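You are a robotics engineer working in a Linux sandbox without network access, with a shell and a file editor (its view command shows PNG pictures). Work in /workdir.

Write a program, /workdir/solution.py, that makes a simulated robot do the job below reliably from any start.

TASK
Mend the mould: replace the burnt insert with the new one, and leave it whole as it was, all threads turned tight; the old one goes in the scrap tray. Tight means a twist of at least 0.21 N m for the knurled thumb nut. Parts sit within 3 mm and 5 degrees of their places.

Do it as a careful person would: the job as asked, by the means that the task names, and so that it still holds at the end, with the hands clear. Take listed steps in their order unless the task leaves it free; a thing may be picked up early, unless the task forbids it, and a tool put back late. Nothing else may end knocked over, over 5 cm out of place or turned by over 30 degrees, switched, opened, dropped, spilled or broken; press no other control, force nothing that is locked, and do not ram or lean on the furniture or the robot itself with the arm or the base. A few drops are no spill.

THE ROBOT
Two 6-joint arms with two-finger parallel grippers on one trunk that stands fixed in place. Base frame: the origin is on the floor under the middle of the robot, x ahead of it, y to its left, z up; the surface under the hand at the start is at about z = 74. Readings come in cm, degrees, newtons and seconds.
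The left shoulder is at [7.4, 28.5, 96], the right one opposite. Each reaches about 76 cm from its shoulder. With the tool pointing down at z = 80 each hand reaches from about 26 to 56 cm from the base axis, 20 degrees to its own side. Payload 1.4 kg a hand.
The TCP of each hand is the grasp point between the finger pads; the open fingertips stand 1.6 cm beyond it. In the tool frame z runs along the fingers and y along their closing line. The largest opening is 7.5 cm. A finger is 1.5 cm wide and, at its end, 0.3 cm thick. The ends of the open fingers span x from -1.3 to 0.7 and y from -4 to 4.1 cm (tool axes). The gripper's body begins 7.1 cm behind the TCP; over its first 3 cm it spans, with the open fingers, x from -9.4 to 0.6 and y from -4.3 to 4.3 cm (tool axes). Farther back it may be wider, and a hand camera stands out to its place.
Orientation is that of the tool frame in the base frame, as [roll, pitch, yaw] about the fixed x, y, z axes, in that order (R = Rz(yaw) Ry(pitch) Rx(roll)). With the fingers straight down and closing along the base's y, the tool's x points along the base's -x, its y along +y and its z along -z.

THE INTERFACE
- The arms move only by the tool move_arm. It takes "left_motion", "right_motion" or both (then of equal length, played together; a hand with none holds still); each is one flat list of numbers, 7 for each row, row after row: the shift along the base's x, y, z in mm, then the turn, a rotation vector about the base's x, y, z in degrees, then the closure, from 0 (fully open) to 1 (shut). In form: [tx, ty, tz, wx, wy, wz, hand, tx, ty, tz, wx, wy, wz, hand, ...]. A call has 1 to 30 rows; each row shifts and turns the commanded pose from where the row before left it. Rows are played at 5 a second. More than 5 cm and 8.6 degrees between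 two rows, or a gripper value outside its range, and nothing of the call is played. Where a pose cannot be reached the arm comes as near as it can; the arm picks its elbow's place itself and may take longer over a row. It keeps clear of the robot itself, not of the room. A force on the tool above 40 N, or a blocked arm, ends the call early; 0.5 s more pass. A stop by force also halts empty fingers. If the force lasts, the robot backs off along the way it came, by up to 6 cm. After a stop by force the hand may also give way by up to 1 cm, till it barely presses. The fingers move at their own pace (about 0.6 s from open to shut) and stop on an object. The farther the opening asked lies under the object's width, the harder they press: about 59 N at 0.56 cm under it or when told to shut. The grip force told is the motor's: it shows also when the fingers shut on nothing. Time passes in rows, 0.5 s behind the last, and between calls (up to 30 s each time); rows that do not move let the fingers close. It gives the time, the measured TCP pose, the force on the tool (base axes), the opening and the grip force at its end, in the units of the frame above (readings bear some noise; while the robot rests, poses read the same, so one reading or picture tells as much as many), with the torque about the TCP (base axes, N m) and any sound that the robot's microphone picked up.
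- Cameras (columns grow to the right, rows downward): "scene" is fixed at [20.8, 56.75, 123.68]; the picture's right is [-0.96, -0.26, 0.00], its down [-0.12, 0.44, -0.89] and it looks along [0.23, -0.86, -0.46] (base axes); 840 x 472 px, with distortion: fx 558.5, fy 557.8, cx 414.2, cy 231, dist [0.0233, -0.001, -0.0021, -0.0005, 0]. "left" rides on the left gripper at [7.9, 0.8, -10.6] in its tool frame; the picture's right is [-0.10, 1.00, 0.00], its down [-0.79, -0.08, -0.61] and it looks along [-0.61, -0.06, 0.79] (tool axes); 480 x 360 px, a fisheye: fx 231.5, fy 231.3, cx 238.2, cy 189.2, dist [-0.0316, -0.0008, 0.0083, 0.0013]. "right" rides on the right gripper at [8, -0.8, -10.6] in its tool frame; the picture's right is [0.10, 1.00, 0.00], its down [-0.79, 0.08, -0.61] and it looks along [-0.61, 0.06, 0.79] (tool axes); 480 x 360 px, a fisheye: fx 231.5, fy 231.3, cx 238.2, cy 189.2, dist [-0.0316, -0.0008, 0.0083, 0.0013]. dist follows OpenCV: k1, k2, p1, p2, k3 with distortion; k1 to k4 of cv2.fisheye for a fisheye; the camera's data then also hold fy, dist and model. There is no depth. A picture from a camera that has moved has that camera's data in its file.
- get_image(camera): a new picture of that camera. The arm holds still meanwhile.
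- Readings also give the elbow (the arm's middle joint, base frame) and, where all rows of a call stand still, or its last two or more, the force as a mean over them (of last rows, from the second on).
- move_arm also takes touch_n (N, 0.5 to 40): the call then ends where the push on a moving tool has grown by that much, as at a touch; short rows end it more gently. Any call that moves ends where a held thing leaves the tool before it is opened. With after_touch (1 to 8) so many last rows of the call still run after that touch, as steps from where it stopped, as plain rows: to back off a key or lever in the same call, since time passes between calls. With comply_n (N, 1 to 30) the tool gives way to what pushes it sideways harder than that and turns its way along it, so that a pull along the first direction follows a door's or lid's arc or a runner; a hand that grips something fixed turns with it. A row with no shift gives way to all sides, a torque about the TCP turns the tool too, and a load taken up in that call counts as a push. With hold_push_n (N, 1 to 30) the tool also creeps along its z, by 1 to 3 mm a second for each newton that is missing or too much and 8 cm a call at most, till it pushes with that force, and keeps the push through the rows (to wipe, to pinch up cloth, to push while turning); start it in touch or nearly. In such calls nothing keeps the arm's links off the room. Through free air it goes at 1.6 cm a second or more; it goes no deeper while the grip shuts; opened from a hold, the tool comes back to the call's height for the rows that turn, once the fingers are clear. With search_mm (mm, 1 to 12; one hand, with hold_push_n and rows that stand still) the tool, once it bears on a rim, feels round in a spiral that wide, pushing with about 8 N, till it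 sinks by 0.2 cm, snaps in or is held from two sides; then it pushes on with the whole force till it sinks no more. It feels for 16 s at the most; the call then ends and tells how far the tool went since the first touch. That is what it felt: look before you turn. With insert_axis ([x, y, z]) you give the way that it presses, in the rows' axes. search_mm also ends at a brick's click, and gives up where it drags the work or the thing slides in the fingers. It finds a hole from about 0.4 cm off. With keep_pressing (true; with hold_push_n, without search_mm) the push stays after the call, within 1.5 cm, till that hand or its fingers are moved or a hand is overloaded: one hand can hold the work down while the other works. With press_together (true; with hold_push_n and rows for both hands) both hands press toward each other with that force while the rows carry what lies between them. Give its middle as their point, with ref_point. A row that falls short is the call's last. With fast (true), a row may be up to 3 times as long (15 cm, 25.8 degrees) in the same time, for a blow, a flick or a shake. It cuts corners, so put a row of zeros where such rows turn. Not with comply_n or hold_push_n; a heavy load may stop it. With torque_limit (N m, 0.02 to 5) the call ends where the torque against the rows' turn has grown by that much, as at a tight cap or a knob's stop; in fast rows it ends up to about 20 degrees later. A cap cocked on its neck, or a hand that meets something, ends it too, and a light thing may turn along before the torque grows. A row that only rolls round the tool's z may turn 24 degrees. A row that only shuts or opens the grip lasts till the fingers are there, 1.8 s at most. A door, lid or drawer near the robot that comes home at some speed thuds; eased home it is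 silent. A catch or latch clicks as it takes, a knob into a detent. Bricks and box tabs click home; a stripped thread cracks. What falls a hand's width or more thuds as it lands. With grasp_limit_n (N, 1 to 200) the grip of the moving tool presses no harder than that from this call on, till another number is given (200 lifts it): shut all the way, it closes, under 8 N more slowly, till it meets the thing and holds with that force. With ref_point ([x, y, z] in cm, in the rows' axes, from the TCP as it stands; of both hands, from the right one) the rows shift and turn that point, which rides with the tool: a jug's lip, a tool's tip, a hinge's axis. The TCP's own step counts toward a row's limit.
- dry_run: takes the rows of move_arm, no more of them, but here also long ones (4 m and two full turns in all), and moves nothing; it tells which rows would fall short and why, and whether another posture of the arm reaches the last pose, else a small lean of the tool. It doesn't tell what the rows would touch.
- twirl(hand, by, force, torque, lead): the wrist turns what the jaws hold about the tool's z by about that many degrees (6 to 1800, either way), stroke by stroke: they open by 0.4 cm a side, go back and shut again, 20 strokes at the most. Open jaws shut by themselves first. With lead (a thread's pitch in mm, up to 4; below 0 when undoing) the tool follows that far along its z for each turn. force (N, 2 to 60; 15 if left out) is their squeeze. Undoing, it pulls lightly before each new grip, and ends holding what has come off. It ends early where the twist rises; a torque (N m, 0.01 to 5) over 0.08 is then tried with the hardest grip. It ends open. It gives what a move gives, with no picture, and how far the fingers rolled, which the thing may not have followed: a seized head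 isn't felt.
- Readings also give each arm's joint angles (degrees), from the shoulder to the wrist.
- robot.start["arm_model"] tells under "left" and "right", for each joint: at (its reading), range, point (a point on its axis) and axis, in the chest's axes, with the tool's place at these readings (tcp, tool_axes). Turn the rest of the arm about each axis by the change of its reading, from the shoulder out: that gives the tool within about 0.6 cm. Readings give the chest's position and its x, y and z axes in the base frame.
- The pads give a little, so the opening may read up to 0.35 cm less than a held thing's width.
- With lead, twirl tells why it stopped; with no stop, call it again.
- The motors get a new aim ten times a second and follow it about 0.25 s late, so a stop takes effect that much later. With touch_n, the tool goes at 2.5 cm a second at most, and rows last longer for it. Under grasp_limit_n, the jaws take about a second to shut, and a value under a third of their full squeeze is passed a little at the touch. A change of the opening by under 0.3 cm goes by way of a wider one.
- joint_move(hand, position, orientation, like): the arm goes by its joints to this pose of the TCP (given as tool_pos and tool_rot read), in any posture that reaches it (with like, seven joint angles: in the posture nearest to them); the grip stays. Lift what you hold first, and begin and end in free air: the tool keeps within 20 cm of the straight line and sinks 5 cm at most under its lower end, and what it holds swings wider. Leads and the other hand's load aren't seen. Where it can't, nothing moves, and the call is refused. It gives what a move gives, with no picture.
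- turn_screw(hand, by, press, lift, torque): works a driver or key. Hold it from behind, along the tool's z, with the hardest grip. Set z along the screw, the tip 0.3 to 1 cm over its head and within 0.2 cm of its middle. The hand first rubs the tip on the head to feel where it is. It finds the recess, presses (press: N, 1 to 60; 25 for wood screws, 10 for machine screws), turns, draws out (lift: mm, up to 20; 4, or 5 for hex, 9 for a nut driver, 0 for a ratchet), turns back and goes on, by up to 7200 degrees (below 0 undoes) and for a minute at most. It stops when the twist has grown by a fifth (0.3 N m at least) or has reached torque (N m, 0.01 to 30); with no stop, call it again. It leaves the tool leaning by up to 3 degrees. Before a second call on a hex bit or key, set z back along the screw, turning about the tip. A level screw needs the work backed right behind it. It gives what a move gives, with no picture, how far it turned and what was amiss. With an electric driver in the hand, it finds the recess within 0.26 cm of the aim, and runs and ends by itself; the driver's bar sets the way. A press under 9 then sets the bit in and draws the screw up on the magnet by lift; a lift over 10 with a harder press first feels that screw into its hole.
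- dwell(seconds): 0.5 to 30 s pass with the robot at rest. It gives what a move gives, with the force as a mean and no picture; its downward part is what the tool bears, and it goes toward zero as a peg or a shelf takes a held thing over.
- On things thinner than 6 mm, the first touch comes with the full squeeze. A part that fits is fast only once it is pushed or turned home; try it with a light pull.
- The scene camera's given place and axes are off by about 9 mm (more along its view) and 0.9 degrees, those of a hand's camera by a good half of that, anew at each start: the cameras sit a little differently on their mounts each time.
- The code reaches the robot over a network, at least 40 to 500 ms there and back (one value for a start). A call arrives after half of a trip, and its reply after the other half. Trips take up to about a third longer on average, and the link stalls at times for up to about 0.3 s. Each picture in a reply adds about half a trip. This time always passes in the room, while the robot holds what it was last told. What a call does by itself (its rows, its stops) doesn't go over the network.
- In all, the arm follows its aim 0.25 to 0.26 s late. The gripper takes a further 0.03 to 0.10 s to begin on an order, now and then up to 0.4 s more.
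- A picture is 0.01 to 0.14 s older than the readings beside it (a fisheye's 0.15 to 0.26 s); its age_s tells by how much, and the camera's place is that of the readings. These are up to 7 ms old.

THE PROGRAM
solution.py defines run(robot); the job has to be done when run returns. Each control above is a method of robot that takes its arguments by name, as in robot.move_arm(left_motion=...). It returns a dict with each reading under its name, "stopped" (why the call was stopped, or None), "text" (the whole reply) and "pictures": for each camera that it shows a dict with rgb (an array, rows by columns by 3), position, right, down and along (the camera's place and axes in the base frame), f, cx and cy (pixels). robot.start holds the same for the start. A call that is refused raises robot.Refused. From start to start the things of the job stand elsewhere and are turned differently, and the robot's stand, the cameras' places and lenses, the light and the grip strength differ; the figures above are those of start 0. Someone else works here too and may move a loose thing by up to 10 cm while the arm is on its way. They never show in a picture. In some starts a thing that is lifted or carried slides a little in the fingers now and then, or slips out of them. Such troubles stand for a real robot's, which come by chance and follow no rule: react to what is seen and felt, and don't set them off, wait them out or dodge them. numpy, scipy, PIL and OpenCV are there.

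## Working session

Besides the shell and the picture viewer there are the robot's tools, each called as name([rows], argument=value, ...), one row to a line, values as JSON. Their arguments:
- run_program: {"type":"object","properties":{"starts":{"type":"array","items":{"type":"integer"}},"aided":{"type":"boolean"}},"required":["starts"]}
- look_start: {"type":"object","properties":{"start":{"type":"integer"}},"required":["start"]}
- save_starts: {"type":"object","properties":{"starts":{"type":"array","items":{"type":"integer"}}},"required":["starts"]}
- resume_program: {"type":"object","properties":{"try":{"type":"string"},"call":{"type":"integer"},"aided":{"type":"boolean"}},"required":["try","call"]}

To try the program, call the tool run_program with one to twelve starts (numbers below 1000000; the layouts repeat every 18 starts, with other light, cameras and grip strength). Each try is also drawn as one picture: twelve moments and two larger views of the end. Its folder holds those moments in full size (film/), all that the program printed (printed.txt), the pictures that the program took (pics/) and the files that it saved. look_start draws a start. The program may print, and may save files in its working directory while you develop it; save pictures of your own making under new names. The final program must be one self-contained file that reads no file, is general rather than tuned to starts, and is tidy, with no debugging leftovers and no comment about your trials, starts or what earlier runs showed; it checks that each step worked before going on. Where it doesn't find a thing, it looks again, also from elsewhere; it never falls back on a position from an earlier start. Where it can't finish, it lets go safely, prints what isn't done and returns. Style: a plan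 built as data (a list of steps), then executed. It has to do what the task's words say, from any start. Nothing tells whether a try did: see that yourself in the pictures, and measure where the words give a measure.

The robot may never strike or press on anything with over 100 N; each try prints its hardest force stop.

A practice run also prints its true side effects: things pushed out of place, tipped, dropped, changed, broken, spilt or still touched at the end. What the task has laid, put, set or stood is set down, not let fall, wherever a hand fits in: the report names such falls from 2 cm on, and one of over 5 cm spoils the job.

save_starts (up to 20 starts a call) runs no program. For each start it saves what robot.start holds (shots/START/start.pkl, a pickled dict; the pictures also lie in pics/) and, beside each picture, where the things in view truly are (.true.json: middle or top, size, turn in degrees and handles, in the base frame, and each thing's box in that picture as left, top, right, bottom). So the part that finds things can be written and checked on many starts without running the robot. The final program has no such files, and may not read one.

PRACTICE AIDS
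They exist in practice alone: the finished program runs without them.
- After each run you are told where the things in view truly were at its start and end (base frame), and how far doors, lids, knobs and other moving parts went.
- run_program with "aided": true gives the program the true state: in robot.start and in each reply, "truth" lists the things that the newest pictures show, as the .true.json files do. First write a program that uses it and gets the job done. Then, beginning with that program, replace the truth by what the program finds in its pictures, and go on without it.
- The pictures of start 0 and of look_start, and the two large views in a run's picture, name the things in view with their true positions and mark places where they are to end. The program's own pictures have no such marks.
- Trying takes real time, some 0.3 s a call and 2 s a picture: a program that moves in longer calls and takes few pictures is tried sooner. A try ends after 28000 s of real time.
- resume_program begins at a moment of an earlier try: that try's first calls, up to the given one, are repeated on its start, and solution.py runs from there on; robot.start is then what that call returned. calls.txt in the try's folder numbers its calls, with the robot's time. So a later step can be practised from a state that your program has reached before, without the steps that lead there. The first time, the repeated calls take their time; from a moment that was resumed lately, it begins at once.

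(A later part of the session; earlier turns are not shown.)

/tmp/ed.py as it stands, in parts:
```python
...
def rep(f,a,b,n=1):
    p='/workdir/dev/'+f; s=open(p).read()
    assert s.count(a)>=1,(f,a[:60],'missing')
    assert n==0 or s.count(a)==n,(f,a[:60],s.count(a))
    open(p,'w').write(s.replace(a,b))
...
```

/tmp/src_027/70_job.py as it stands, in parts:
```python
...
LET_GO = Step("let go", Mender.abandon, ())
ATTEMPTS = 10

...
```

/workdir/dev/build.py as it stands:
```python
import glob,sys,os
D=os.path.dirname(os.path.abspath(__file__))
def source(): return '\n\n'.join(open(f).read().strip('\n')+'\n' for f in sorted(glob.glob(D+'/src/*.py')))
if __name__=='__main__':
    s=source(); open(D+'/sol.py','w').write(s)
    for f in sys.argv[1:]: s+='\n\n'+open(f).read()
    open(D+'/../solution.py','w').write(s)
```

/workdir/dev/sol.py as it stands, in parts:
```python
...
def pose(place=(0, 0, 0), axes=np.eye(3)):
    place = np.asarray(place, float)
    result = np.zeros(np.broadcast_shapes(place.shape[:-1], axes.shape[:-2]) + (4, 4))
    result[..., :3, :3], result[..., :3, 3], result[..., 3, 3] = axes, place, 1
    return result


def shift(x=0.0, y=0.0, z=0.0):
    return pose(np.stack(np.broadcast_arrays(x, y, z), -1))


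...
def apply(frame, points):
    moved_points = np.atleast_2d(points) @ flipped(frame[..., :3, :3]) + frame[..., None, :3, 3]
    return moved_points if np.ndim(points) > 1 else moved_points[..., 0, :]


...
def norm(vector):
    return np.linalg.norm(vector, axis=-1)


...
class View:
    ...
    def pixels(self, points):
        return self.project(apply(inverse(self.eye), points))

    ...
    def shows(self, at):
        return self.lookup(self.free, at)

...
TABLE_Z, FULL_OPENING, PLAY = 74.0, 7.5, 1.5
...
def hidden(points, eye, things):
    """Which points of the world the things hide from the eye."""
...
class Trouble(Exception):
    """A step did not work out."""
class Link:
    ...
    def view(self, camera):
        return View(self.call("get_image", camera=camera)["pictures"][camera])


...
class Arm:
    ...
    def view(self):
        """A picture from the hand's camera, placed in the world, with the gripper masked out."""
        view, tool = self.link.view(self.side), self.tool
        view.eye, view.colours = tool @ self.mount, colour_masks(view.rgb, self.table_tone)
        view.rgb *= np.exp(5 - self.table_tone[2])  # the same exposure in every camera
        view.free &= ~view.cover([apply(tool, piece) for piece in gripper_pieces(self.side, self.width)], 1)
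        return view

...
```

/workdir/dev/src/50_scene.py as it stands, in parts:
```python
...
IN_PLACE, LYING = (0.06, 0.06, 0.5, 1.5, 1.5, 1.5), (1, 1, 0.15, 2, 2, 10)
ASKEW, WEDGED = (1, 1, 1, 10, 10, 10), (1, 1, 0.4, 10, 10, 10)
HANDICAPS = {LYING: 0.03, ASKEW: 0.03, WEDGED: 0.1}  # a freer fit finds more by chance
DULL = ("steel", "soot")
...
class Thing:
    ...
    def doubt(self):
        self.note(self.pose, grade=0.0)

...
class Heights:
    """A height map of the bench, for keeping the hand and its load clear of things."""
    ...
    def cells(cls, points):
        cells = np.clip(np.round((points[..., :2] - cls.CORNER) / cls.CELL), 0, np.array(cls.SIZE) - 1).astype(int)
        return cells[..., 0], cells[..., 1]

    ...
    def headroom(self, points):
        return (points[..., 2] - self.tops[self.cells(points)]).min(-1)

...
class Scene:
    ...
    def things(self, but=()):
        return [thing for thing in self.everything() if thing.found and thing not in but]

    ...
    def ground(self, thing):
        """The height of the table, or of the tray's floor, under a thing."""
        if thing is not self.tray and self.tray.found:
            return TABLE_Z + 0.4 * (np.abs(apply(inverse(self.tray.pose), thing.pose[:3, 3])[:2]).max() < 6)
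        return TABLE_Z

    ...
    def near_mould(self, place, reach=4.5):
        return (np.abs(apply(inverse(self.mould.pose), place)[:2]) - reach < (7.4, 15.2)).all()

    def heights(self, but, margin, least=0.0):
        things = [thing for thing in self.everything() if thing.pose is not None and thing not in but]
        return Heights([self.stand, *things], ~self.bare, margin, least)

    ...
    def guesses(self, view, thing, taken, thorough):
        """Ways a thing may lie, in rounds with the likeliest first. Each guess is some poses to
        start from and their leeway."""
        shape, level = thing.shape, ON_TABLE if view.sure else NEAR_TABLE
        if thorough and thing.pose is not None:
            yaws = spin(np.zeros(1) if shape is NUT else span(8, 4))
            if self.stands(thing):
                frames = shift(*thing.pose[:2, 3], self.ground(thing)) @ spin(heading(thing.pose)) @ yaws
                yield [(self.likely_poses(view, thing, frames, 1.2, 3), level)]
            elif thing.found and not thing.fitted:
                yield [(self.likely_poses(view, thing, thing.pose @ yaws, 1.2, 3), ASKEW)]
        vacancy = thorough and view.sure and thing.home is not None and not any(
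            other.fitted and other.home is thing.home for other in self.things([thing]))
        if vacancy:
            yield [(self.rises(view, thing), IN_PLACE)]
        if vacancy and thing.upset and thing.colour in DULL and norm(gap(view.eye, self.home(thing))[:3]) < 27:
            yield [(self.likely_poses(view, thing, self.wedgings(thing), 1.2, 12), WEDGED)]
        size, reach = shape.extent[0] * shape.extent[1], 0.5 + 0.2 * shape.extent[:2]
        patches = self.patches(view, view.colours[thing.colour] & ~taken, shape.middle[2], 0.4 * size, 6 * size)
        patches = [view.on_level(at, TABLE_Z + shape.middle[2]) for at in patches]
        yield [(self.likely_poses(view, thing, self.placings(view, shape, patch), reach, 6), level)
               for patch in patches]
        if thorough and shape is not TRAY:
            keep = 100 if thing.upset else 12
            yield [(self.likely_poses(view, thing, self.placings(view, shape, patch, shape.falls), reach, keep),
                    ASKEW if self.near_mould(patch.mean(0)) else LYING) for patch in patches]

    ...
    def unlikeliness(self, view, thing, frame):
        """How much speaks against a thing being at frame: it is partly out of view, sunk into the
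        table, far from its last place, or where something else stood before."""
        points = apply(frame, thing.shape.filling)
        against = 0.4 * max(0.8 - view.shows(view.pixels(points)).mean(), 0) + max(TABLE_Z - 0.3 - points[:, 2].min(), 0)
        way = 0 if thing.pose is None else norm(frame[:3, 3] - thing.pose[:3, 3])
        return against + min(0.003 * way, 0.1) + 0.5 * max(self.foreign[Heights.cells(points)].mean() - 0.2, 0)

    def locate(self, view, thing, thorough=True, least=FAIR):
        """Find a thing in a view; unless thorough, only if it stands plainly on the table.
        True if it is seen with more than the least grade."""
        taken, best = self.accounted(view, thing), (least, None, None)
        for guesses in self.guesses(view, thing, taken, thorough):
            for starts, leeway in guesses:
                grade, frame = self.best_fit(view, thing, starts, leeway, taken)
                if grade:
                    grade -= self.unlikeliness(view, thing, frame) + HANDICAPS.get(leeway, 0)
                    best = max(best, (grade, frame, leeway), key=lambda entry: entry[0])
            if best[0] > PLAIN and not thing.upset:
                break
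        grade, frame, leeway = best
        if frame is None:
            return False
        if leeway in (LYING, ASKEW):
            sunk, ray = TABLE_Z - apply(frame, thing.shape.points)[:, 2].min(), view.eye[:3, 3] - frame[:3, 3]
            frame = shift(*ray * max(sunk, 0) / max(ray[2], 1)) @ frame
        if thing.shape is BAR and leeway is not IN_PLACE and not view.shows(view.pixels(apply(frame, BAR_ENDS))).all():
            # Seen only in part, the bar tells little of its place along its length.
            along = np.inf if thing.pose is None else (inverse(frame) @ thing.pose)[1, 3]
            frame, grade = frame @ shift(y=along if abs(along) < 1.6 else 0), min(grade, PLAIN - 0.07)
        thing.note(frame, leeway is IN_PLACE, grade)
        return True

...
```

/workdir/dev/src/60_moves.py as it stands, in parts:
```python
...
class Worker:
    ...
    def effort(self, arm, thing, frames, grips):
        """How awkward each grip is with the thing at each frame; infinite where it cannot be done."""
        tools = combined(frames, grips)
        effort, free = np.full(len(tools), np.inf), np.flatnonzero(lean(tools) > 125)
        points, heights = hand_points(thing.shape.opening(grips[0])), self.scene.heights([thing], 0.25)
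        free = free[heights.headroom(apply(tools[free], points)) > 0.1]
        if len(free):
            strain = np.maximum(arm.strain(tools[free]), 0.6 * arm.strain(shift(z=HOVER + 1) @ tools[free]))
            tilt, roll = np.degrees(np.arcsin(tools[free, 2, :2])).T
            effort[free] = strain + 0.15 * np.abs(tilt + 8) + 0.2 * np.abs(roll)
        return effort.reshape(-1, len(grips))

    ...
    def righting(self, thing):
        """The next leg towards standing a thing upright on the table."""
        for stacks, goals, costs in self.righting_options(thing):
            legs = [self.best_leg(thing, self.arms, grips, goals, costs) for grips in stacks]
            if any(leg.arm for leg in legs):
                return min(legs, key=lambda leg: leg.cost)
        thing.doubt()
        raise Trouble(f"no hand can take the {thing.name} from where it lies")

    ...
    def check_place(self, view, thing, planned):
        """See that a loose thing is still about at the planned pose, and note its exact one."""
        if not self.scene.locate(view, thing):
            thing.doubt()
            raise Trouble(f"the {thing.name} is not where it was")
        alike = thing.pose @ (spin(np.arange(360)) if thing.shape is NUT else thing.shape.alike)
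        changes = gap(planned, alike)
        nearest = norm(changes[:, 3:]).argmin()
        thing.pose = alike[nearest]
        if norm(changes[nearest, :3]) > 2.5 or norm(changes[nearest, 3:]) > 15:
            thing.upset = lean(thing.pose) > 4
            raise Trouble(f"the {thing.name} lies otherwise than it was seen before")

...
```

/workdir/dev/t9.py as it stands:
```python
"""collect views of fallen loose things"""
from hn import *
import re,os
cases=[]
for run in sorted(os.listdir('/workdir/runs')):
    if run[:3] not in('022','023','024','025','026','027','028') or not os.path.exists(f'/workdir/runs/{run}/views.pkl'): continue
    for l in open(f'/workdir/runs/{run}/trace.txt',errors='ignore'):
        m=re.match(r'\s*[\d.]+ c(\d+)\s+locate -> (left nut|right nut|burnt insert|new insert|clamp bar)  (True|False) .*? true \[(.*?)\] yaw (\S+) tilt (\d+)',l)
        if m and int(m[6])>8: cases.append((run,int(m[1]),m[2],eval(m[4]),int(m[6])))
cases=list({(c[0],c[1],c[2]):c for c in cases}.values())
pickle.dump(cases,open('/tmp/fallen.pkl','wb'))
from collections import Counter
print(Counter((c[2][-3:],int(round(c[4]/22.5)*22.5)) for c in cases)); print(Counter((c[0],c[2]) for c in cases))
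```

```bash
cd /workdir/dev; cp -r src /tmp/src_028; cat > /tmp/e.py <<'EOF'
from ed import *
rep('src/50_scene.py','''        against = 0.4 * max(0.8 - view.shows(view.pixels(points)).mean(), 0) + max(TABLE_Z - 0.3 - points[:, 2].min(), 0)
        way = 0 if thing.pose is None else norm(frame[:3, 3] - thing.pose[:3, 3])
        return against + min(0.003 * way, 0.1) + 0.5 * max(self.foreign[Heights.cells(points)].mean() - 0.2, 0)
''','''        cut_off = max(0.8 - view.shows(view.pixels(points)).mean(), 0)
        sunk = max(TABLE_Z - 0.5 - points[:, 2].min(), 0)
        way = 0 if thing.pose is None else norm(frame[:3, 3] - thing.pose[:3, 3])
        trespass = max(self.foreign[Heights.cells(points)].mean() - 0.2, 0)
        return 0.4 * cut_off + 0.5 * sunk + min(0.003 * way, 0.1) + 0.5 * trespass
''')
rep('src/50_scene.py','''        if leeway in (LYING, ASKEW):
            sunk, ray = TABLE_Z - apply(frame, thing.shape.points)[:, 2].min(), view.eye[:3, 3] - frame[:3, 3]
            frame = shift(*ray * max(sunk, 0) / max(ray[2], 1)) @ frame
''','')
rep('src/50_scene.py','''                    ASKEW if self.near_mould(patch.mean(0)) else LYING) for patch in patches]''',
'''                    LYING if view.sure and not self.near_mould(patch.mean(0)) else ASKEW) for patch in patches]''')
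rep('src/60_moves.py','''        """The next leg towards standing a thing upright on the table."""
''','''        """The next leg towards standing a thing upright on the table."""
        sunk = self.scene.ground(thing) - apply(thing.pose, thing.shape.points)[:, 2].min()
        thing.pose = shift(z=max(sunk, 0)) @ thing.pose
''')
rep('src/60_moves.py','''        free = free[heights.headroom(apply(tools[free], points)) > 0.1]
''','''        sway = np.outer(0.12 * np.maximum(norm(points) - 5, 0), (0, 0, 1))
        free = free[heights.headroom(apply(tools[free], points) - sway) > 0.1]
''')
EOF
PYTHONPATH=.:$PYTHONPATH python3 /tmp/e.py; python3 t9.py | head -3 | cut -c1-600; (python3 t10.py ert 14 0 > /tmp/a0.txt & python3 t10.py ert 14 1 > /tmp/a1.txt; wait); cat /tmp/a0.txt /tmp/a1.txt | cut -c1-220
```

```text
Counter({('nut', 90): 242, ('ert', 135): 178, ('ert', 45): 126, ('ert', 22): 70, ('ert', 67): 41, ('nut', 180): 35, ('ert', 90): 32, ('nut', 45): 27, ('bar', 112): 23, ('ert', 180): 5, ('nut', 22): 4})
Counter({('022_start300', 'burnt insert'): 178, ('027_start340', 'left nut'): 125, ('028_start367', 'burnt insert'): 113, ('022_start308', 'burnt insert'): 79, ('028_start369', 'left nut'): 50, ('028_start360', 'left nut'): 31, ('028_start358', 'right nut'): 30, ('028_start362', 'left nut'): 24, ('026_start340', 'left nut'): 19, ('025_start324', 'burnt insert'): 17, ('025_start327', 'burnt insert'): 15, ('022_start307', 'left nut'): 13, ('022_start301', 'clamp bar'): 12, ('025_start328', 'burnt insert'): 11, ('022_start305', 'burnt insert'): 8, ('022_start304', 'burnt insert'): 7, ('025_start3
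022_start304 233 none 90 20 0.00 d17  [('N', 0.54), ('A', 0.59)]
022_start305 224 wrong 90 96 0.82 d26 [-0.06 -1.64  3.19] [('P', 0.55), ('W', 0.79), ('T', 0.59), ('T', 0.59), ('T', 0.33), ('A', 0.86), ('L', 0.71), ('L', 0.38)]
022_start305 234 none 90 20 0.00 d15  [('P', 0.0), ('W', 0.0), ('T', 0.12), ('L', 0.14)]
022_start305 241 none 90 20 0.00 d15  [('P', 0.0), ('W', 0.0), ('T', 0.14), ('L', 0.15)]
025_start324 199 wrong 68 105 0.77 d19 [-0.28 -0.14  0.87] [('P', 0.0), ('W', 0.88), ('T', 0.0), ('T', 0.27), ('A', 0.29), ('L', 0.42)]
025_start325 214 wrong 24 56 0.77 d19 [-0.77 -0.07  0.42] [('P', 0.69), ('W', 0.89), ('T', 0.0), ('A', 0.54)]
025_start325 218 wrong 24 50 0.72 d20 [-0.9  -0.05  0.35] [('P', 0.68), ('W', 0.84), ('T', 0.31), ('A', 0.45)]
025_start326 213 wrong 28 122 0.73 d18 [-0.58  0.17 -0.08] [('P', 0.66), ('W', 0.84), ('T', 0.0), ('T', 0.11), ('L', 0.27), ('L', 0.17)]
025_start327 232 wrong 17 166 0.78 d17 [ 0.14 -0.01  0.08] [('P', 0.63), ('W', 0.89), ('T', 0.32), ('T', 0.15), ('L', 0.31), ('L', 0.16)]
025_start327 283 none 90 20 0.00 d15  [('P', 0.14)]
025_start328 218 wrong 13 0 0.85 d25 [ 1.    0.06 -0.38] [('P', 0.55), ('T', 0.87), ('T', 0.2), ('A', 0.89), ('L', 0.32)]
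025_start328 225 wrong 13 0 0.82 d25 [-0.05 -0.31 -0.37] [('P', 0.0), ('T', 0.85), ('T', 0.0), ('A', 0.84), ('L', 0.34)]
025_start328 232 wrong 13 0 0.79 d25 [-0.07 -0.32 -0.37] [('P', 0.0), ('T', 0.81), ('T', 0.0), ('A', 0.83), ('L', 0.23)]
025_start329 229 none 90 20 0.00 d17  [('P', 0.09), ('W', 0.34)]
025_start335 268 none 90 20 0.00 d13  [('N', 0.0), ('A', 0.68)]
028_start367 208 none 53 20 0.00 d22  [('P', 0.0), ('W', 0.7)]
028_start367 212 none 53 20 0.00 d21  [('P', 0.0), ('W', 0.8), ('T', 0.13), ('T', 0.17), ('L', 0.14), ('L', 0.17)]
{'good': 28, 'good sum': np.float64(22.389999999999993), 'none': 8, 'none sum': 0.0, 'wrong': 9, 'wrong sum': np.float64(7.05)} 2.7s each
022_start300 200 wrong 132 103 0.79 d21 [-0.52 -0.8   1.44] [('P', 0.67), ('W', 0.9), ('T', 0.58), ('L', 0.75)]
022_start304 236 none 90 20 0.00 d16  [('N', 0.58), ('A', 0.59)]
022_start305 232 none 90 20 0.00 d15  [('P', 0.0), ('W', 0.0)]
022_start305 237 none 90 20 0.00 d15  [('P', 0.0), ('W', 0.26)]
025_start324 196 wrong 68 166 0.75 d19 [-1.33 -0.06  1.09] [('P', 0.65), ('W', 0.86), ('T', 0.25), ('T', 0.19), ('A', 0.31), ('L', 0.4)]
025_start324 217 wrong 68 165 0.71 d19 [-1.31 -0.06  1.02] [('P', 0.65), ('W', 0.82), ('T', 0.0), ('T', 0.2), ('A', 0.31), ('L', 0.38)]
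025_start324 225 wrong 68 103 0.77 d19 [-0.38 -0.02  0.83] [('P', 0.65), ('W', 0.88), ('T', 0.0), ('T', 0.27), ('A', 0.27), ('L', 0.44)]
025_start324 229 wrong 68 112 0.75 d19 [-1.43 -0.25  0.85] [('P', 0.66), ('W', 0.86), ('T', 0.69), ('T', 0.26), ('T', 0.16), ('L', 0.81), ('A', 0.32), ('L', 0.22)]
025_start325 207 none 24 20 0.00 d22  [('P', 0.0), ('W', 0.81), ('T', 0.65), ('T', 0.31), ('T', 0.12), ('T', 0.0), ('T', 0.27), ('L', 0.76), ('A', 0.6), ('L', 0.25), ('L', 0.0), ('L', 0.28)]
025_start325 211 wrong 24 118 0.74 d23 [-1.24  0.25  0.91] [('P', 0.66), ('W', 0.86), ('T', 0.31), ('T', 0.19), ('A', 0.3), ('L', 0.22)]
025_start325 216 wrong 24 105 0.76 d19 [-1.37 -0.21  0.59] [('P', 0.66), ('W', 0.87), ('T', 0.0), ('T', 0.38), ('L', 0.3), ('A', 0.49)]
025_start327 225 wrong 17 69 0.72 d22 [-0.65 -0.12 -0.07] [('P', 0.65), ('W', 0.84), ('T', 0.82), ('T', 0.32), ('T', 0.32), ('L', 0.91), ('L', 0.4), ('L', 0.36)]
025_start327 230 wrong 17 70 0.76 d17 [-0.56  0.04 -0.16] [('P', 0.74), ('W', 0.88)]
025_start327 249 none 180 20 0.00 d15  [('P', 0.12), ('T', 0.56), ('T', 0.0), ('T', 0.48), ('L', 0.63), ('L', 0.38), ('L', 0.57)]
025_start327 254 wrong 180 0 0.70 d15 [-0.08  0.51 -0.14] [('P', 0.1), ('T', 0.73), ('T', 0.5), ('L', 0.67), ('L', 0.6)]
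025_start327 267 wrong 90 177 0.89 d17 [ 0.36 -0.27 -0.42] [('P', 0.33), ('T', 0.81), ('L', 0.94)]
025_start328 212 wrong 13 100 0.80 d24 [ 0.14 -1.02 -1.28] [('P', 0.0), ('T', 0.77), ('T', 0.0), ('A', 0.85), ('L', 0.43)]
025_start328 216 wrong 13 92 0.77 d25 [-0.12  0.11 -0.2 ] [('P', 0.0), ('T', 0.77), ('T', 0.0), ('A', 0.82), ('L', 0.3)]
025_start328 221 wrong 13 172 0.82 d18 [0.25 0.16 0.19] [('P', 0.59), ('W', 0.73), ('T', 0.64), ('A', 0.86)]
025_start328 228 wrong 13 90 0.79 d18 [ 0.36 -0.01  0.06] [('P', 0.59), ('W', 0.71), ('T', 0.68), ('T', 0.22), ('A', 0.83), ('L', 0.3)]
025_start329 225 wrong 90 177 0.88 d23 [ 0.38 -0.05 -0.26] [('P', 0.61), ('T', 0.84), ('T', 0.0), ('T', 0.23), ('A', 0.92), ('L', 0.0), ('L', 0.22)]
025_start329 232 none 90 20 0.00 d18  [('P', 0.14), ('W', 0.35)]
025_start332 225 wrong 70 90 0.81 d18 [-0.64  0.05  0.05] [('P', 0.73), ('W', 0.92), ('T', 0.4), ('T', 0.16), ('T', 0.17), ('L', 0.42), ('L', 0.25), ('L', 0.2)]
025_start335 270 none 90 20 0.00 d13  [('P', 0.0), ('W', 0.0), ('T', 0.0), ('L', 0.68)]
028_start367 210 none 53 20 0.00 d20  [('P', 0.0), ('W', 0.75), ('T', 0.23), ('T', 0.19), ('L', 0.31), ('L', 0.23)]
{'wrong': 17, 'wrong sum': np.float64(13.21), 'good': 19, 'good sum': np.float64(15.410000000000002), 'none': 8, 'none sum': 0.0} 2.6s each
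```

```bash
cd /workdir/dev; sed -i 's/self.wedgings(thing), 1.2, 12), WEDGED/self.wedgings(thing), 1.2, 100), WEDGED/' src/50_scene.py; (python3 t10.py ert 14 0 > /tmp/a0.txt & python3 t10.py ert 14 1 > /tmp/a1.txt; wait); cat /tmp/a0.txt /tmp/a1.txt | cut -c1-130
```

```text
022_start304 233 none 90 20 0.00 d17  [('N', 0.54), ('A', 0.59)]
022_start305 224 wrong 90 96 0.82 d26 [-0.06 -1.64  3.19] [('P', 0.55), ('W', 0.79), ('T', 0.59), ('T', 0.59), ('T', 0.33), ('A', 
022_start305 234 none 90 20 0.00 d15  [('P', 0.0), ('W', 0.31), ('T', 0.12), ('L', 0.14)]
022_start305 241 none 90 20 0.00 d15  [('P', 0.0), ('W', 0.21), ('T', 0.14), ('L', 0.15)]
025_start324 199 wrong 68 105 0.77 d19 [-0.28 -0.14  0.87] [('P', 0.0), ('W', 0.88), ('T', 0.0), ('T', 0.27), ('A', 0.29), ('L', 0
025_start324 207 wrong 68 118 0.77 d19 [0.2  0.15 0.34] [('P', 0.0), ('W', 0.88), ('T', 0.0), ('A', 0.29)]
025_start324 227 wrong 68 25 0.73 d20 [-0.32 -0.08  0.64] [('P', 0.67), ('W', 0.85), ('T', 0.0), ('A', 0.3)]
025_start326 213 wrong 28 122 0.73 d18 [-0.58  0.17 -0.08] [('P', 0.66), ('W', 0.84), ('T', 0.0), ('T', 0.11), ('L', 0.27), ('L', 
025_start327 232 wrong 17 71 0.78 d17 [-0.47 -0.01 -0.22] [('P', 0.63), ('W', 0.9), ('T', 0.32), ('T', 0.15), ('L', 0.31), ('L', 0
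025_start327 283 none 90 20 0.00 d15  [('P', 0.14)]
025_start328 218 wrong 13 0 0.85 d25 [ 1.    0.06 -0.38] [('P', 0.55), ('T', 0.87), ('T', 0.2), ('A', 0.89), ('L', 0.32)]
025_start328 225 wrong 13 0 0.82 d25 [-0.05 -0.31 -0.37] [('P', 0.0), ('T', 0.85), ('T', 0.0), ('A', 0.84), ('L', 0.34)]
025_start328 232 wrong 13 0 0.79 d25 [-0.07 -0.32 -0.37] [('P', 0.0), ('T', 0.81), ('T', 0.0), ('A', 0.83), ('L', 0.23)]
025_start329 229 none 90 20 0.00 d17  [('P', 0.09), ('W', 0.34)]
025_start332 222 wrong 70 30 0.83 d19 [-0.15  0.12  0.36] [('P', 0.64), ('W', 0.95), ('T', 0.0), ('T', 0.23), ('L', 0.4), ('L', 0.
025_start335 268 none 90 20 0.00 d13  [('N', 0.0), ('A', 0.68)]
028_start367 208 none 53 20 0.00 d22  [('P', 0.0), ('W', 0.7)]
028_start367 212 none 53 20 0.00 d21  [('P', 0.0), ('W', 0.8), ('T', 0.13), ('T', 0.17), ('L', 0.14), ('L', 0.17)]
{'good': 27, 'good sum': np.float64(21.689999999999998), 'none': 8, 'none sum': 0.0, 'wrong': 10, 'wrong sum': np.float64(7.89)} 3
022_start300 200 wrong 132 103 0.79 d21 [-0.52 -0.8   1.44] [('P', 0.67), ('W', 0.9), ('T', 0.58), ('L', 0.75)]
022_start304 236 none 90 20 0.00 d16  [('N', 0.58), ('A', 0.59)]
022_start305 232 none 90 20 0.00 d15  [('P', 0.0), ('W', 0.23)]
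022_start305 237 none 90 20 0.00 d15  [('P', 0.0), ('W', 0.32)]
025_start324 196 wrong 68 166 0.75 d19 [-1.33 -0.06  1.09] [('P', 0.65), ('W', 0.86), ('T', 0.25), ('T', 0.19), ('A', 0.31), ('L',
025_start324 217 wrong 68 165 0.71 d19 [-1.31 -0.06  1.02] [('P', 0.65), ('W', 0.82), ('T', 0.0), ('T', 0.2), ('A', 0.31), ('L', 0
025_start324 225 wrong 68 103 0.77 d19 [-0.38 -0.02  0.83] [('P', 0.65), ('W', 0.88), ('T', 0.0), ('T', 0.27), ('A', 0.27), ('L', 
025_start325 207 none 24 20 0.00 d22  [('P', 0.0), ('W', 0.82), ('T', 0.65), ('T', 0.31), ('T', 0.12), ('T', 0.0), ('T', 0.27), ('
025_start325 211 wrong 24 63 0.74 d23 [-0.94  0.15  0.52] [('P', 0.66), ('W', 0.86), ('T', 0.31), ('T', 0.19), ('A', 0.3), ('L', 0
025_start325 216 wrong 24 105 0.76 d19 [-1.37 -0.21  0.59] [('P', 0.66), ('W', 0.87), ('T', 0.0), ('T', 0.38), ('L', 0.3), ('A', 0
025_start327 225 wrong 17 70 0.75 d22 [-0.5  -0.04 -0.18] [('P', 0.65), ('W', 0.87), ('T', 0.82), ('T', 0.32), ('T', 0.32), ('L', 
025_start327 230 wrong 17 70 0.76 d17 [-0.56  0.04 -0.16] [('P', 0.74), ('W', 0.88)]
025_start327 249 none 180 20 0.00 d15  [('P', 0.12), ('T', 0.56), ('T', 0.0), ('T', 0.48), ('L', 0.63), ('L', 0.38), ('L', 0.57)]
025_start327 254 wrong 180 0 0.70 d15 [-0.08  0.51 -0.14] [('P', 0.1), ('T', 0.73), ('T', 0.5), ('L', 0.67), ('L', 0.6)]
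025_start327 267 wrong 90 177 0.89 d17 [ 0.36 -0.27 -0.42] [('P', 0.33), ('T', 0.81), ('L', 0.94)]
025_start328 212 wrong 13 100 0.80 d24 [ 0.14 -1.02 -1.28] [('P', 0.0), ('T', 0.77), ('T', 0.0), ('A', 0.85), ('L', 0.43)]
025_start328 216 wrong 13 92 0.77 d25 [-0.12  0.11 -0.2 ] [('P', 0.0), ('T', 0.77), ('T', 0.0), ('A', 0.82), ('L', 0.3)]
025_start328 221 wrong 13 172 0.82 d18 [0.25 0.16 0.19] [('P', 0.59), ('W', 0.78), ('T', 0.64), ('A', 0.86)]
025_start328 228 wrong 13 90 0.79 d18 [ 0.36 -0.01  0.06] [('P', 0.59), ('W', 0.76), ('T', 0.68), ('T', 0.22), ('A', 0.83), ('L', 
025_start329 225 wrong 90 177 0.88 d23 [ 0.38 -0.05 -0.26] [('P', 0.61), ('T', 0.84), ('T', 0.0), ('T', 0.23), ('A', 0.92), ('L', 
025_start329 232 none 90 20 0.00 d18  [('P', 0.14), ('W', 0.35)]
025_start332 225 wrong 70 90 0.81 d18 [-0.64  0.05  0.05] [('P', 0.73), ('W', 0.92), ('T', 0.4), ('T', 0.16), ('T', 0.17), ('L', 0
025_start335 270 none 90 20 0.00 d13  [('P', 0.0), ('W', 0.0), ('T', 0.0), ('L', 0.68)]
028_start367 210 none 53 20 0.00 d20  [('P', 0.0), ('W', 0.76), ('T', 0.23), ('T', 0.19), ('L', 0.31), ('L', 0.23)]
{'wrong': 16, 'wrong sum': np.float64(12.490000000000002), 'good': 20, 'good sum': np.float64(16.17), 'none': 8, 'none sum': 0.0} 
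```

```bash
cd /workdir/runs; sed -i 's/self.wedgings(thing), 1.2, 100), WEDGED/self.wedgings(thing), 1.2, 20), WEDGED/' ../dev/src/50_scene.py; ls | cut -c1-3 | uniq -c | tail -14 | tr '\n' ';'; echo; for r in 018* 019* 020* 021* 023* 026* 027*; do n=$(grep -ac INJECT $r/trace.txt 2>/dev/null); s=$(grep -a 'Trying' $r/printed.txt | sed 's/Trying to [^:]*: //' | sort | uniq -c | sed 's/  */ /g' | tr '\n' ';' | cut -c1-260); [ -n "$s" ] && echo "$r inj$n $s"; done
```

```text
      4 010;      3 011;      6 012;     12 013;     12 014;      6 015;     12 021;     12 022;      4 023;      6 024;     12 025;     12 026;     12 027;     12 028;
021_start159 inj0  1 the left nut lies otherwise than it was seen before.;
021_start226 inj0  10 something is in the way under the burnt insert.;
021_start244 inj0  1 the clamp bar lies otherwise than it was seen before.;
021_start249 inj0  2 the left nut has slid in the fingers.;
021_start256 inj0  2 the burnt insert slipped out of the fingers.;
026_start338 inj0  1 the left nut does not get tight.; 1 the scrap tray is not where it was.;
026_start339 inj0  1 the burnt insert lies otherwise than it was seen before.; 1 the clamp bar slipped out of the fingers.;
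026_start340 inj0  9 no hand can take the left nut from where it lies.; 1 the left nut slipped out of the fingers.;
026_start342 inj0  1 the clamp bar slipped out of the fingers.;
026_start343 inj0  1 the new insert slipped out of the fingers.;
026_start344 inj0  1 the clamp bar lies otherwise than it was seen before.;
026_start346 inj0  1 the burnt insert slipped out of the fingers.;
026_start347 inj0  1 the clamp bar lies otherwise than it was seen before.;
027_start340 inj0  9 the left nut does not stay upright.; 1 the left nut slipped out of the fingers.;grep: 018*/printed.txt: No such file or directory
grep: 019*/printed.txt: No such file or directory
grep: 020*/printed.txt: No such file or directory
```

```bash
cd /workdir/dev; cat > /tmp/e.py <<'EOF'
from ed import *
rep('src/50_scene.py','WEDGED: 0.1}','WEDGED: 0.07}')
rep('src/60_moves.py','''        if not self.scene.locate(view, thing):
            thing.doubt()
            raise Trouble(f"the {thing.name} is not where it was")
''','''        if not self.scene.locate(view, thing):
            screened = hidden(apply(planned, thing.shape.filling), view.eye[:3, 3], self.scene.things([thing]))
            if thing.found and screened.mean() > 0.25:
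                return
            thing.doubt()
            raise Trouble(f"the {thing.name} is not where it was")
''')
EOF
PYTHONPATH=.:$PYTHONPATH python3 /tmp/e.py; ./tv.sh 028_start369 180 196 200 | head -50; python3 v3.py 028_start369 "[187,189,191,193]"
```

```text
c183 look r [37.36 -5.42 87.13] yaw 38 tilt 11 .94/322 [-.02 -.01 -.01 -.05 .07 -.02]
c183 locate -> left nut True .89 < T0.63 A0.92> [T [41.0, -3.1, 77.0] yaw -122.0 tilt 180 est-true [-.01 .01 .12] lean 177.5]
c183 righting -> left nut left cost 27.9 from [40.3 -2.21 77.62] yaw -74 tilt 53 to [41.87 29.27 76.44] yaw 80 tilt -22 lean 178>104
c183 approach left nut
c187 look l [40.72 -2.6 80.49] yaw -73 tilt 52 .69/216 [.53 -.39 -.4 .52 .56 .81]
c187 locate -> left nut True .80 < A0.83> [T [41.0, -3.1, 77.0] yaw -122.0 tilt 180 est-true [.01 .12 .19] lean 179.4]
c188 settle -> miss [.05 .02 .13 -.1 -.27 .06] lead [.03 .01 .07 -.05 -.14 .03]
c189 look l [40.12 -2.5 80.66] yaw -74 tilt 53 .75/234 [-.04 -.36 -.09 .63 -.99 -.11]
c189 locate -> left nut True .77 < A0.80> [T [41.0, -3.1, 77.0] yaw -122.0 tilt 180 est-true [.01 .43 .23] lean 176.7]
c192 settle -> miss [-.14 .05 -.07 .13 .29 -.11] lead [.03 -.05 .1 -.14 -.04 .02]
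c193 look l [40.36 -1.88 81.03] yaw -74 tilt 51 .72/232 [.01 -.01 .01 -. -.1 .09]
c193 locate -> left nut True .83 < A0.86> [T [41.0, -3.1, 77.0] yaw -122.0 tilt 180 est-true [.12 -.14 .08] lean 178.5]
c194 approach -> miss [-.03 .07 -.18 -.05 .03 -.18]
c195 clasp -> w 2.73 53.6N [T [41.0, -3.1, 77.1] yaw -122.0 tilt 180 est-true [.12 -.14 -.02] lean 178.5]Traceback (most recent call last):
  File "/workdir/dev/v3.py", line 5, in <module>
    sc,v,arm,T=setup(run,c); im=v.rgb.astype(np.uint8); ims.append(im)
               ~~~~~^^^^^^^
  File "/workdir/dev/hn.py", line 14, in setup
    M,views,st,log,states=data(run); j=json.load(open(M[c][:-4]+'.json')); j['rgb']=np.array(Image.open(M[c]).convert('RGB')); v=View(j)
                                                      ~^^^
KeyError: 191
```

View /tmp/s.png

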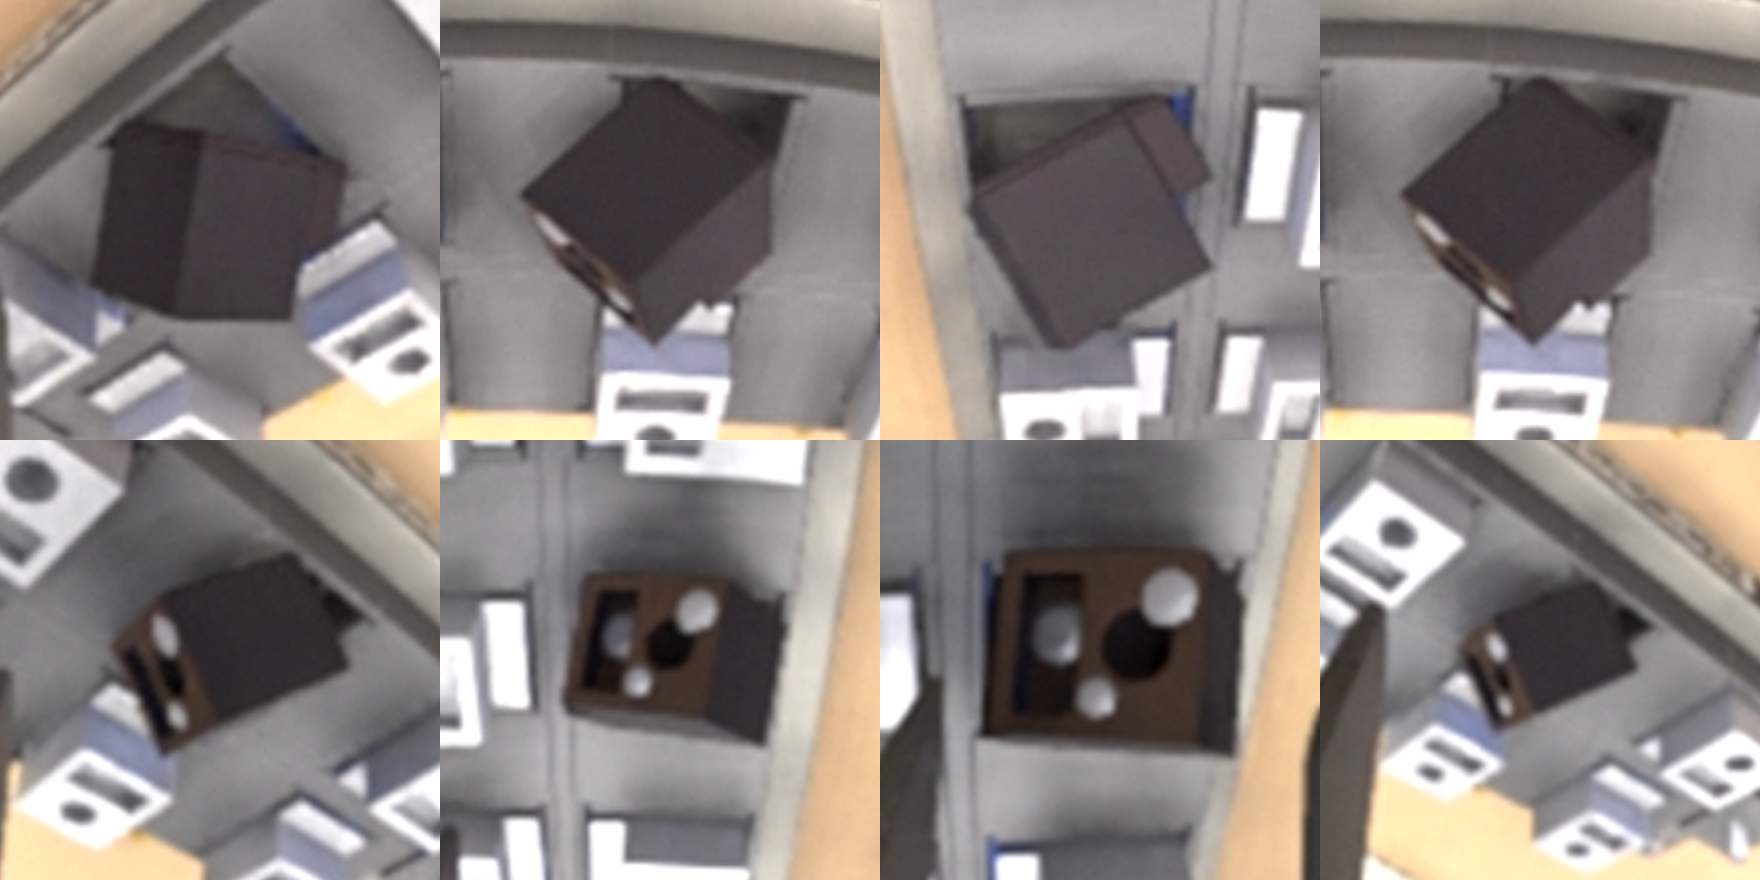

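```bash
cd /workdir/dev; sed -i 's/^ATTEMPTS = 10/ATTEMPTS = 14/' src/70_job.py; python3 build.py x_dev.py; (python3 mock.py "[0,1,2,3,4,6,7,8]" > /tmp/m0.txt 2>&1 & python3 mock.py "[9,10,11,12,13,15,16,17]" > /tmp/m1.txt 2>&1; wait); cat /tmp/m0.txt /tmp/m1.txt | grep -v 'unreachable aim' | cut -c1-150 | head -70; python3 r1.py n "[(40,-30),(35,10)]" "[0,90,200]" "[1,3]" 2>&1 | cut -c1-200 | head -20
```

```text
The left nut is turned with 0.50 N m.
The right nut is turned with 0.50 N m.
0 True:145 True:288 True:312 True:342 True:412 True:446 True:620 True:800 True:804 277 21s
The left nut is turned with 0.50 N m.
The right nut is turned with 0.50 N m.
1 True:146 True:304 True:333 True:363 True:429 True:464 True:679 True:865 True:869 314 15s
The left nut is turned with 0.50 N m.
The right nut is turned with 0.50 N m.
2 True:145 True:292 True:321 True:356 True:424 True:459 True:670 True:856 True:860 299 16s
The left nut is turned with 0.50 N m.
The right nut is turned with 0.50 N m.
3 True:146 True:311 True:339 True:399 True:439 True:479 True:662 True:842 True:847 312 24s
The left nut is turned with 0.50 N m.
The right nut is turned with 0.50 N m.
4 True:146 True:292 True:322 True:357 True:423 True:459 True:670 True:856 True:860 299 17s
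The left nut is turned with 0.50 N m.
The right nut is turned with 0.50 N m.
6 True:145 True:291 True:320 True:357 True:401 True:438 True:648 True:834 True:838 290 9s
The left nut is turned with 0.50 N m.
The right nut is turned with 0.50 N m.
7 True:146 True:291 True:321 True:356 True:403 True:440 True:650 True:836 True:839 291 8s
The left nut is turned with 0.50 N m.
The right nut is turned with 0.50 N m.
8 True:146 True:303 True:332 True:392 True:461 True:496 True:710 True:896 True:900 326 39s
The left nut is turned with 0.50 N m.
The right nut is turned with 0.50 N m.
9 True:146 True:287 True:312 True:371 True:448 True:483 True:655 True:836 True:840 290 29s
The left nut is turned with 0.50 N m.
The right nut is turned with 0.50 N m.
10 True:146 True:312 True:340 True:371 True:439 True:479 True:663 True:844 True:848 310 18s
The left nut is turned with 0.50 N m.
The right nut is turned with 0.50 N m.
11 True:146 True:304 True:333 True:395 True:464 True:499 True:713 True:899 True:903 326 32s
The left nut is turned with 0.50 N m.
The right nut is turned with 0.50 N m.
12 True:144 True:302 True:332 True:362 True:400 True:435 True:650 True:836 True:840 304 7s
The left nut is turned with 0.50 N m.
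The right nut is turned with 0.50 N m.
13 True:145 True:291 True:321 True:356 True:401 True:439 True:649 True:835 True:838 290 7s
The left nut is turned with 0.50 N m.
The right nut is turned with 0.50 N m.
15 True:145 True:300 True:329 True:389 True:437 True:472 True:684 True:870 True:874 312 25s
The left nut is turned with 0.50 N m.
The right nut is turned with 0.50 N m.
16 True:145 True:304 True:334 True:364 True:432 True:467 True:681 True:867 True:871 314 17s
The left nut is turned with 0.50 N m.
The right nut is turned with 0.50 N m.
17 True:145 True:311 True:339 True:400 True:442 True:482 True:665 True:845 True:850 312 23s
Traceback (most recent call last):
  File "/workdir/dev/r1.py", line 36, in <module>
    for yaw in eval(sys.argv[3]): trial(th,x,y,yaw,fall)
                                  ~~~~~^^^^^^^^^^^^^^^^^
  File "/workdir/dev/r1.py", line 23, in trial
    th.note(th.shape.grounded(shift(x,y,0)@spin(yaw)@tipped(fall)[0])); out=[]; t=time.process_time()
                                                     ~~~~~~^^^^^^
  File "<string>", line 460, in tipped
ValueError: not enough values to unpack (expected 2, got 1)
```

```bash
cd /workdir/dev; python3 build.py; wc -l ../solution.py; grep -n "open(\|pickle\|DEV" ../solution.py | head; awk 'length>120{print FILENAME": "FNR": "length}' src/*.py
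```

```text
2075 ../solution.py
src/30_shapes.py: 116: 121
src/50_scene.py: 313: 125
src/60_moves.py: 462: 122
```

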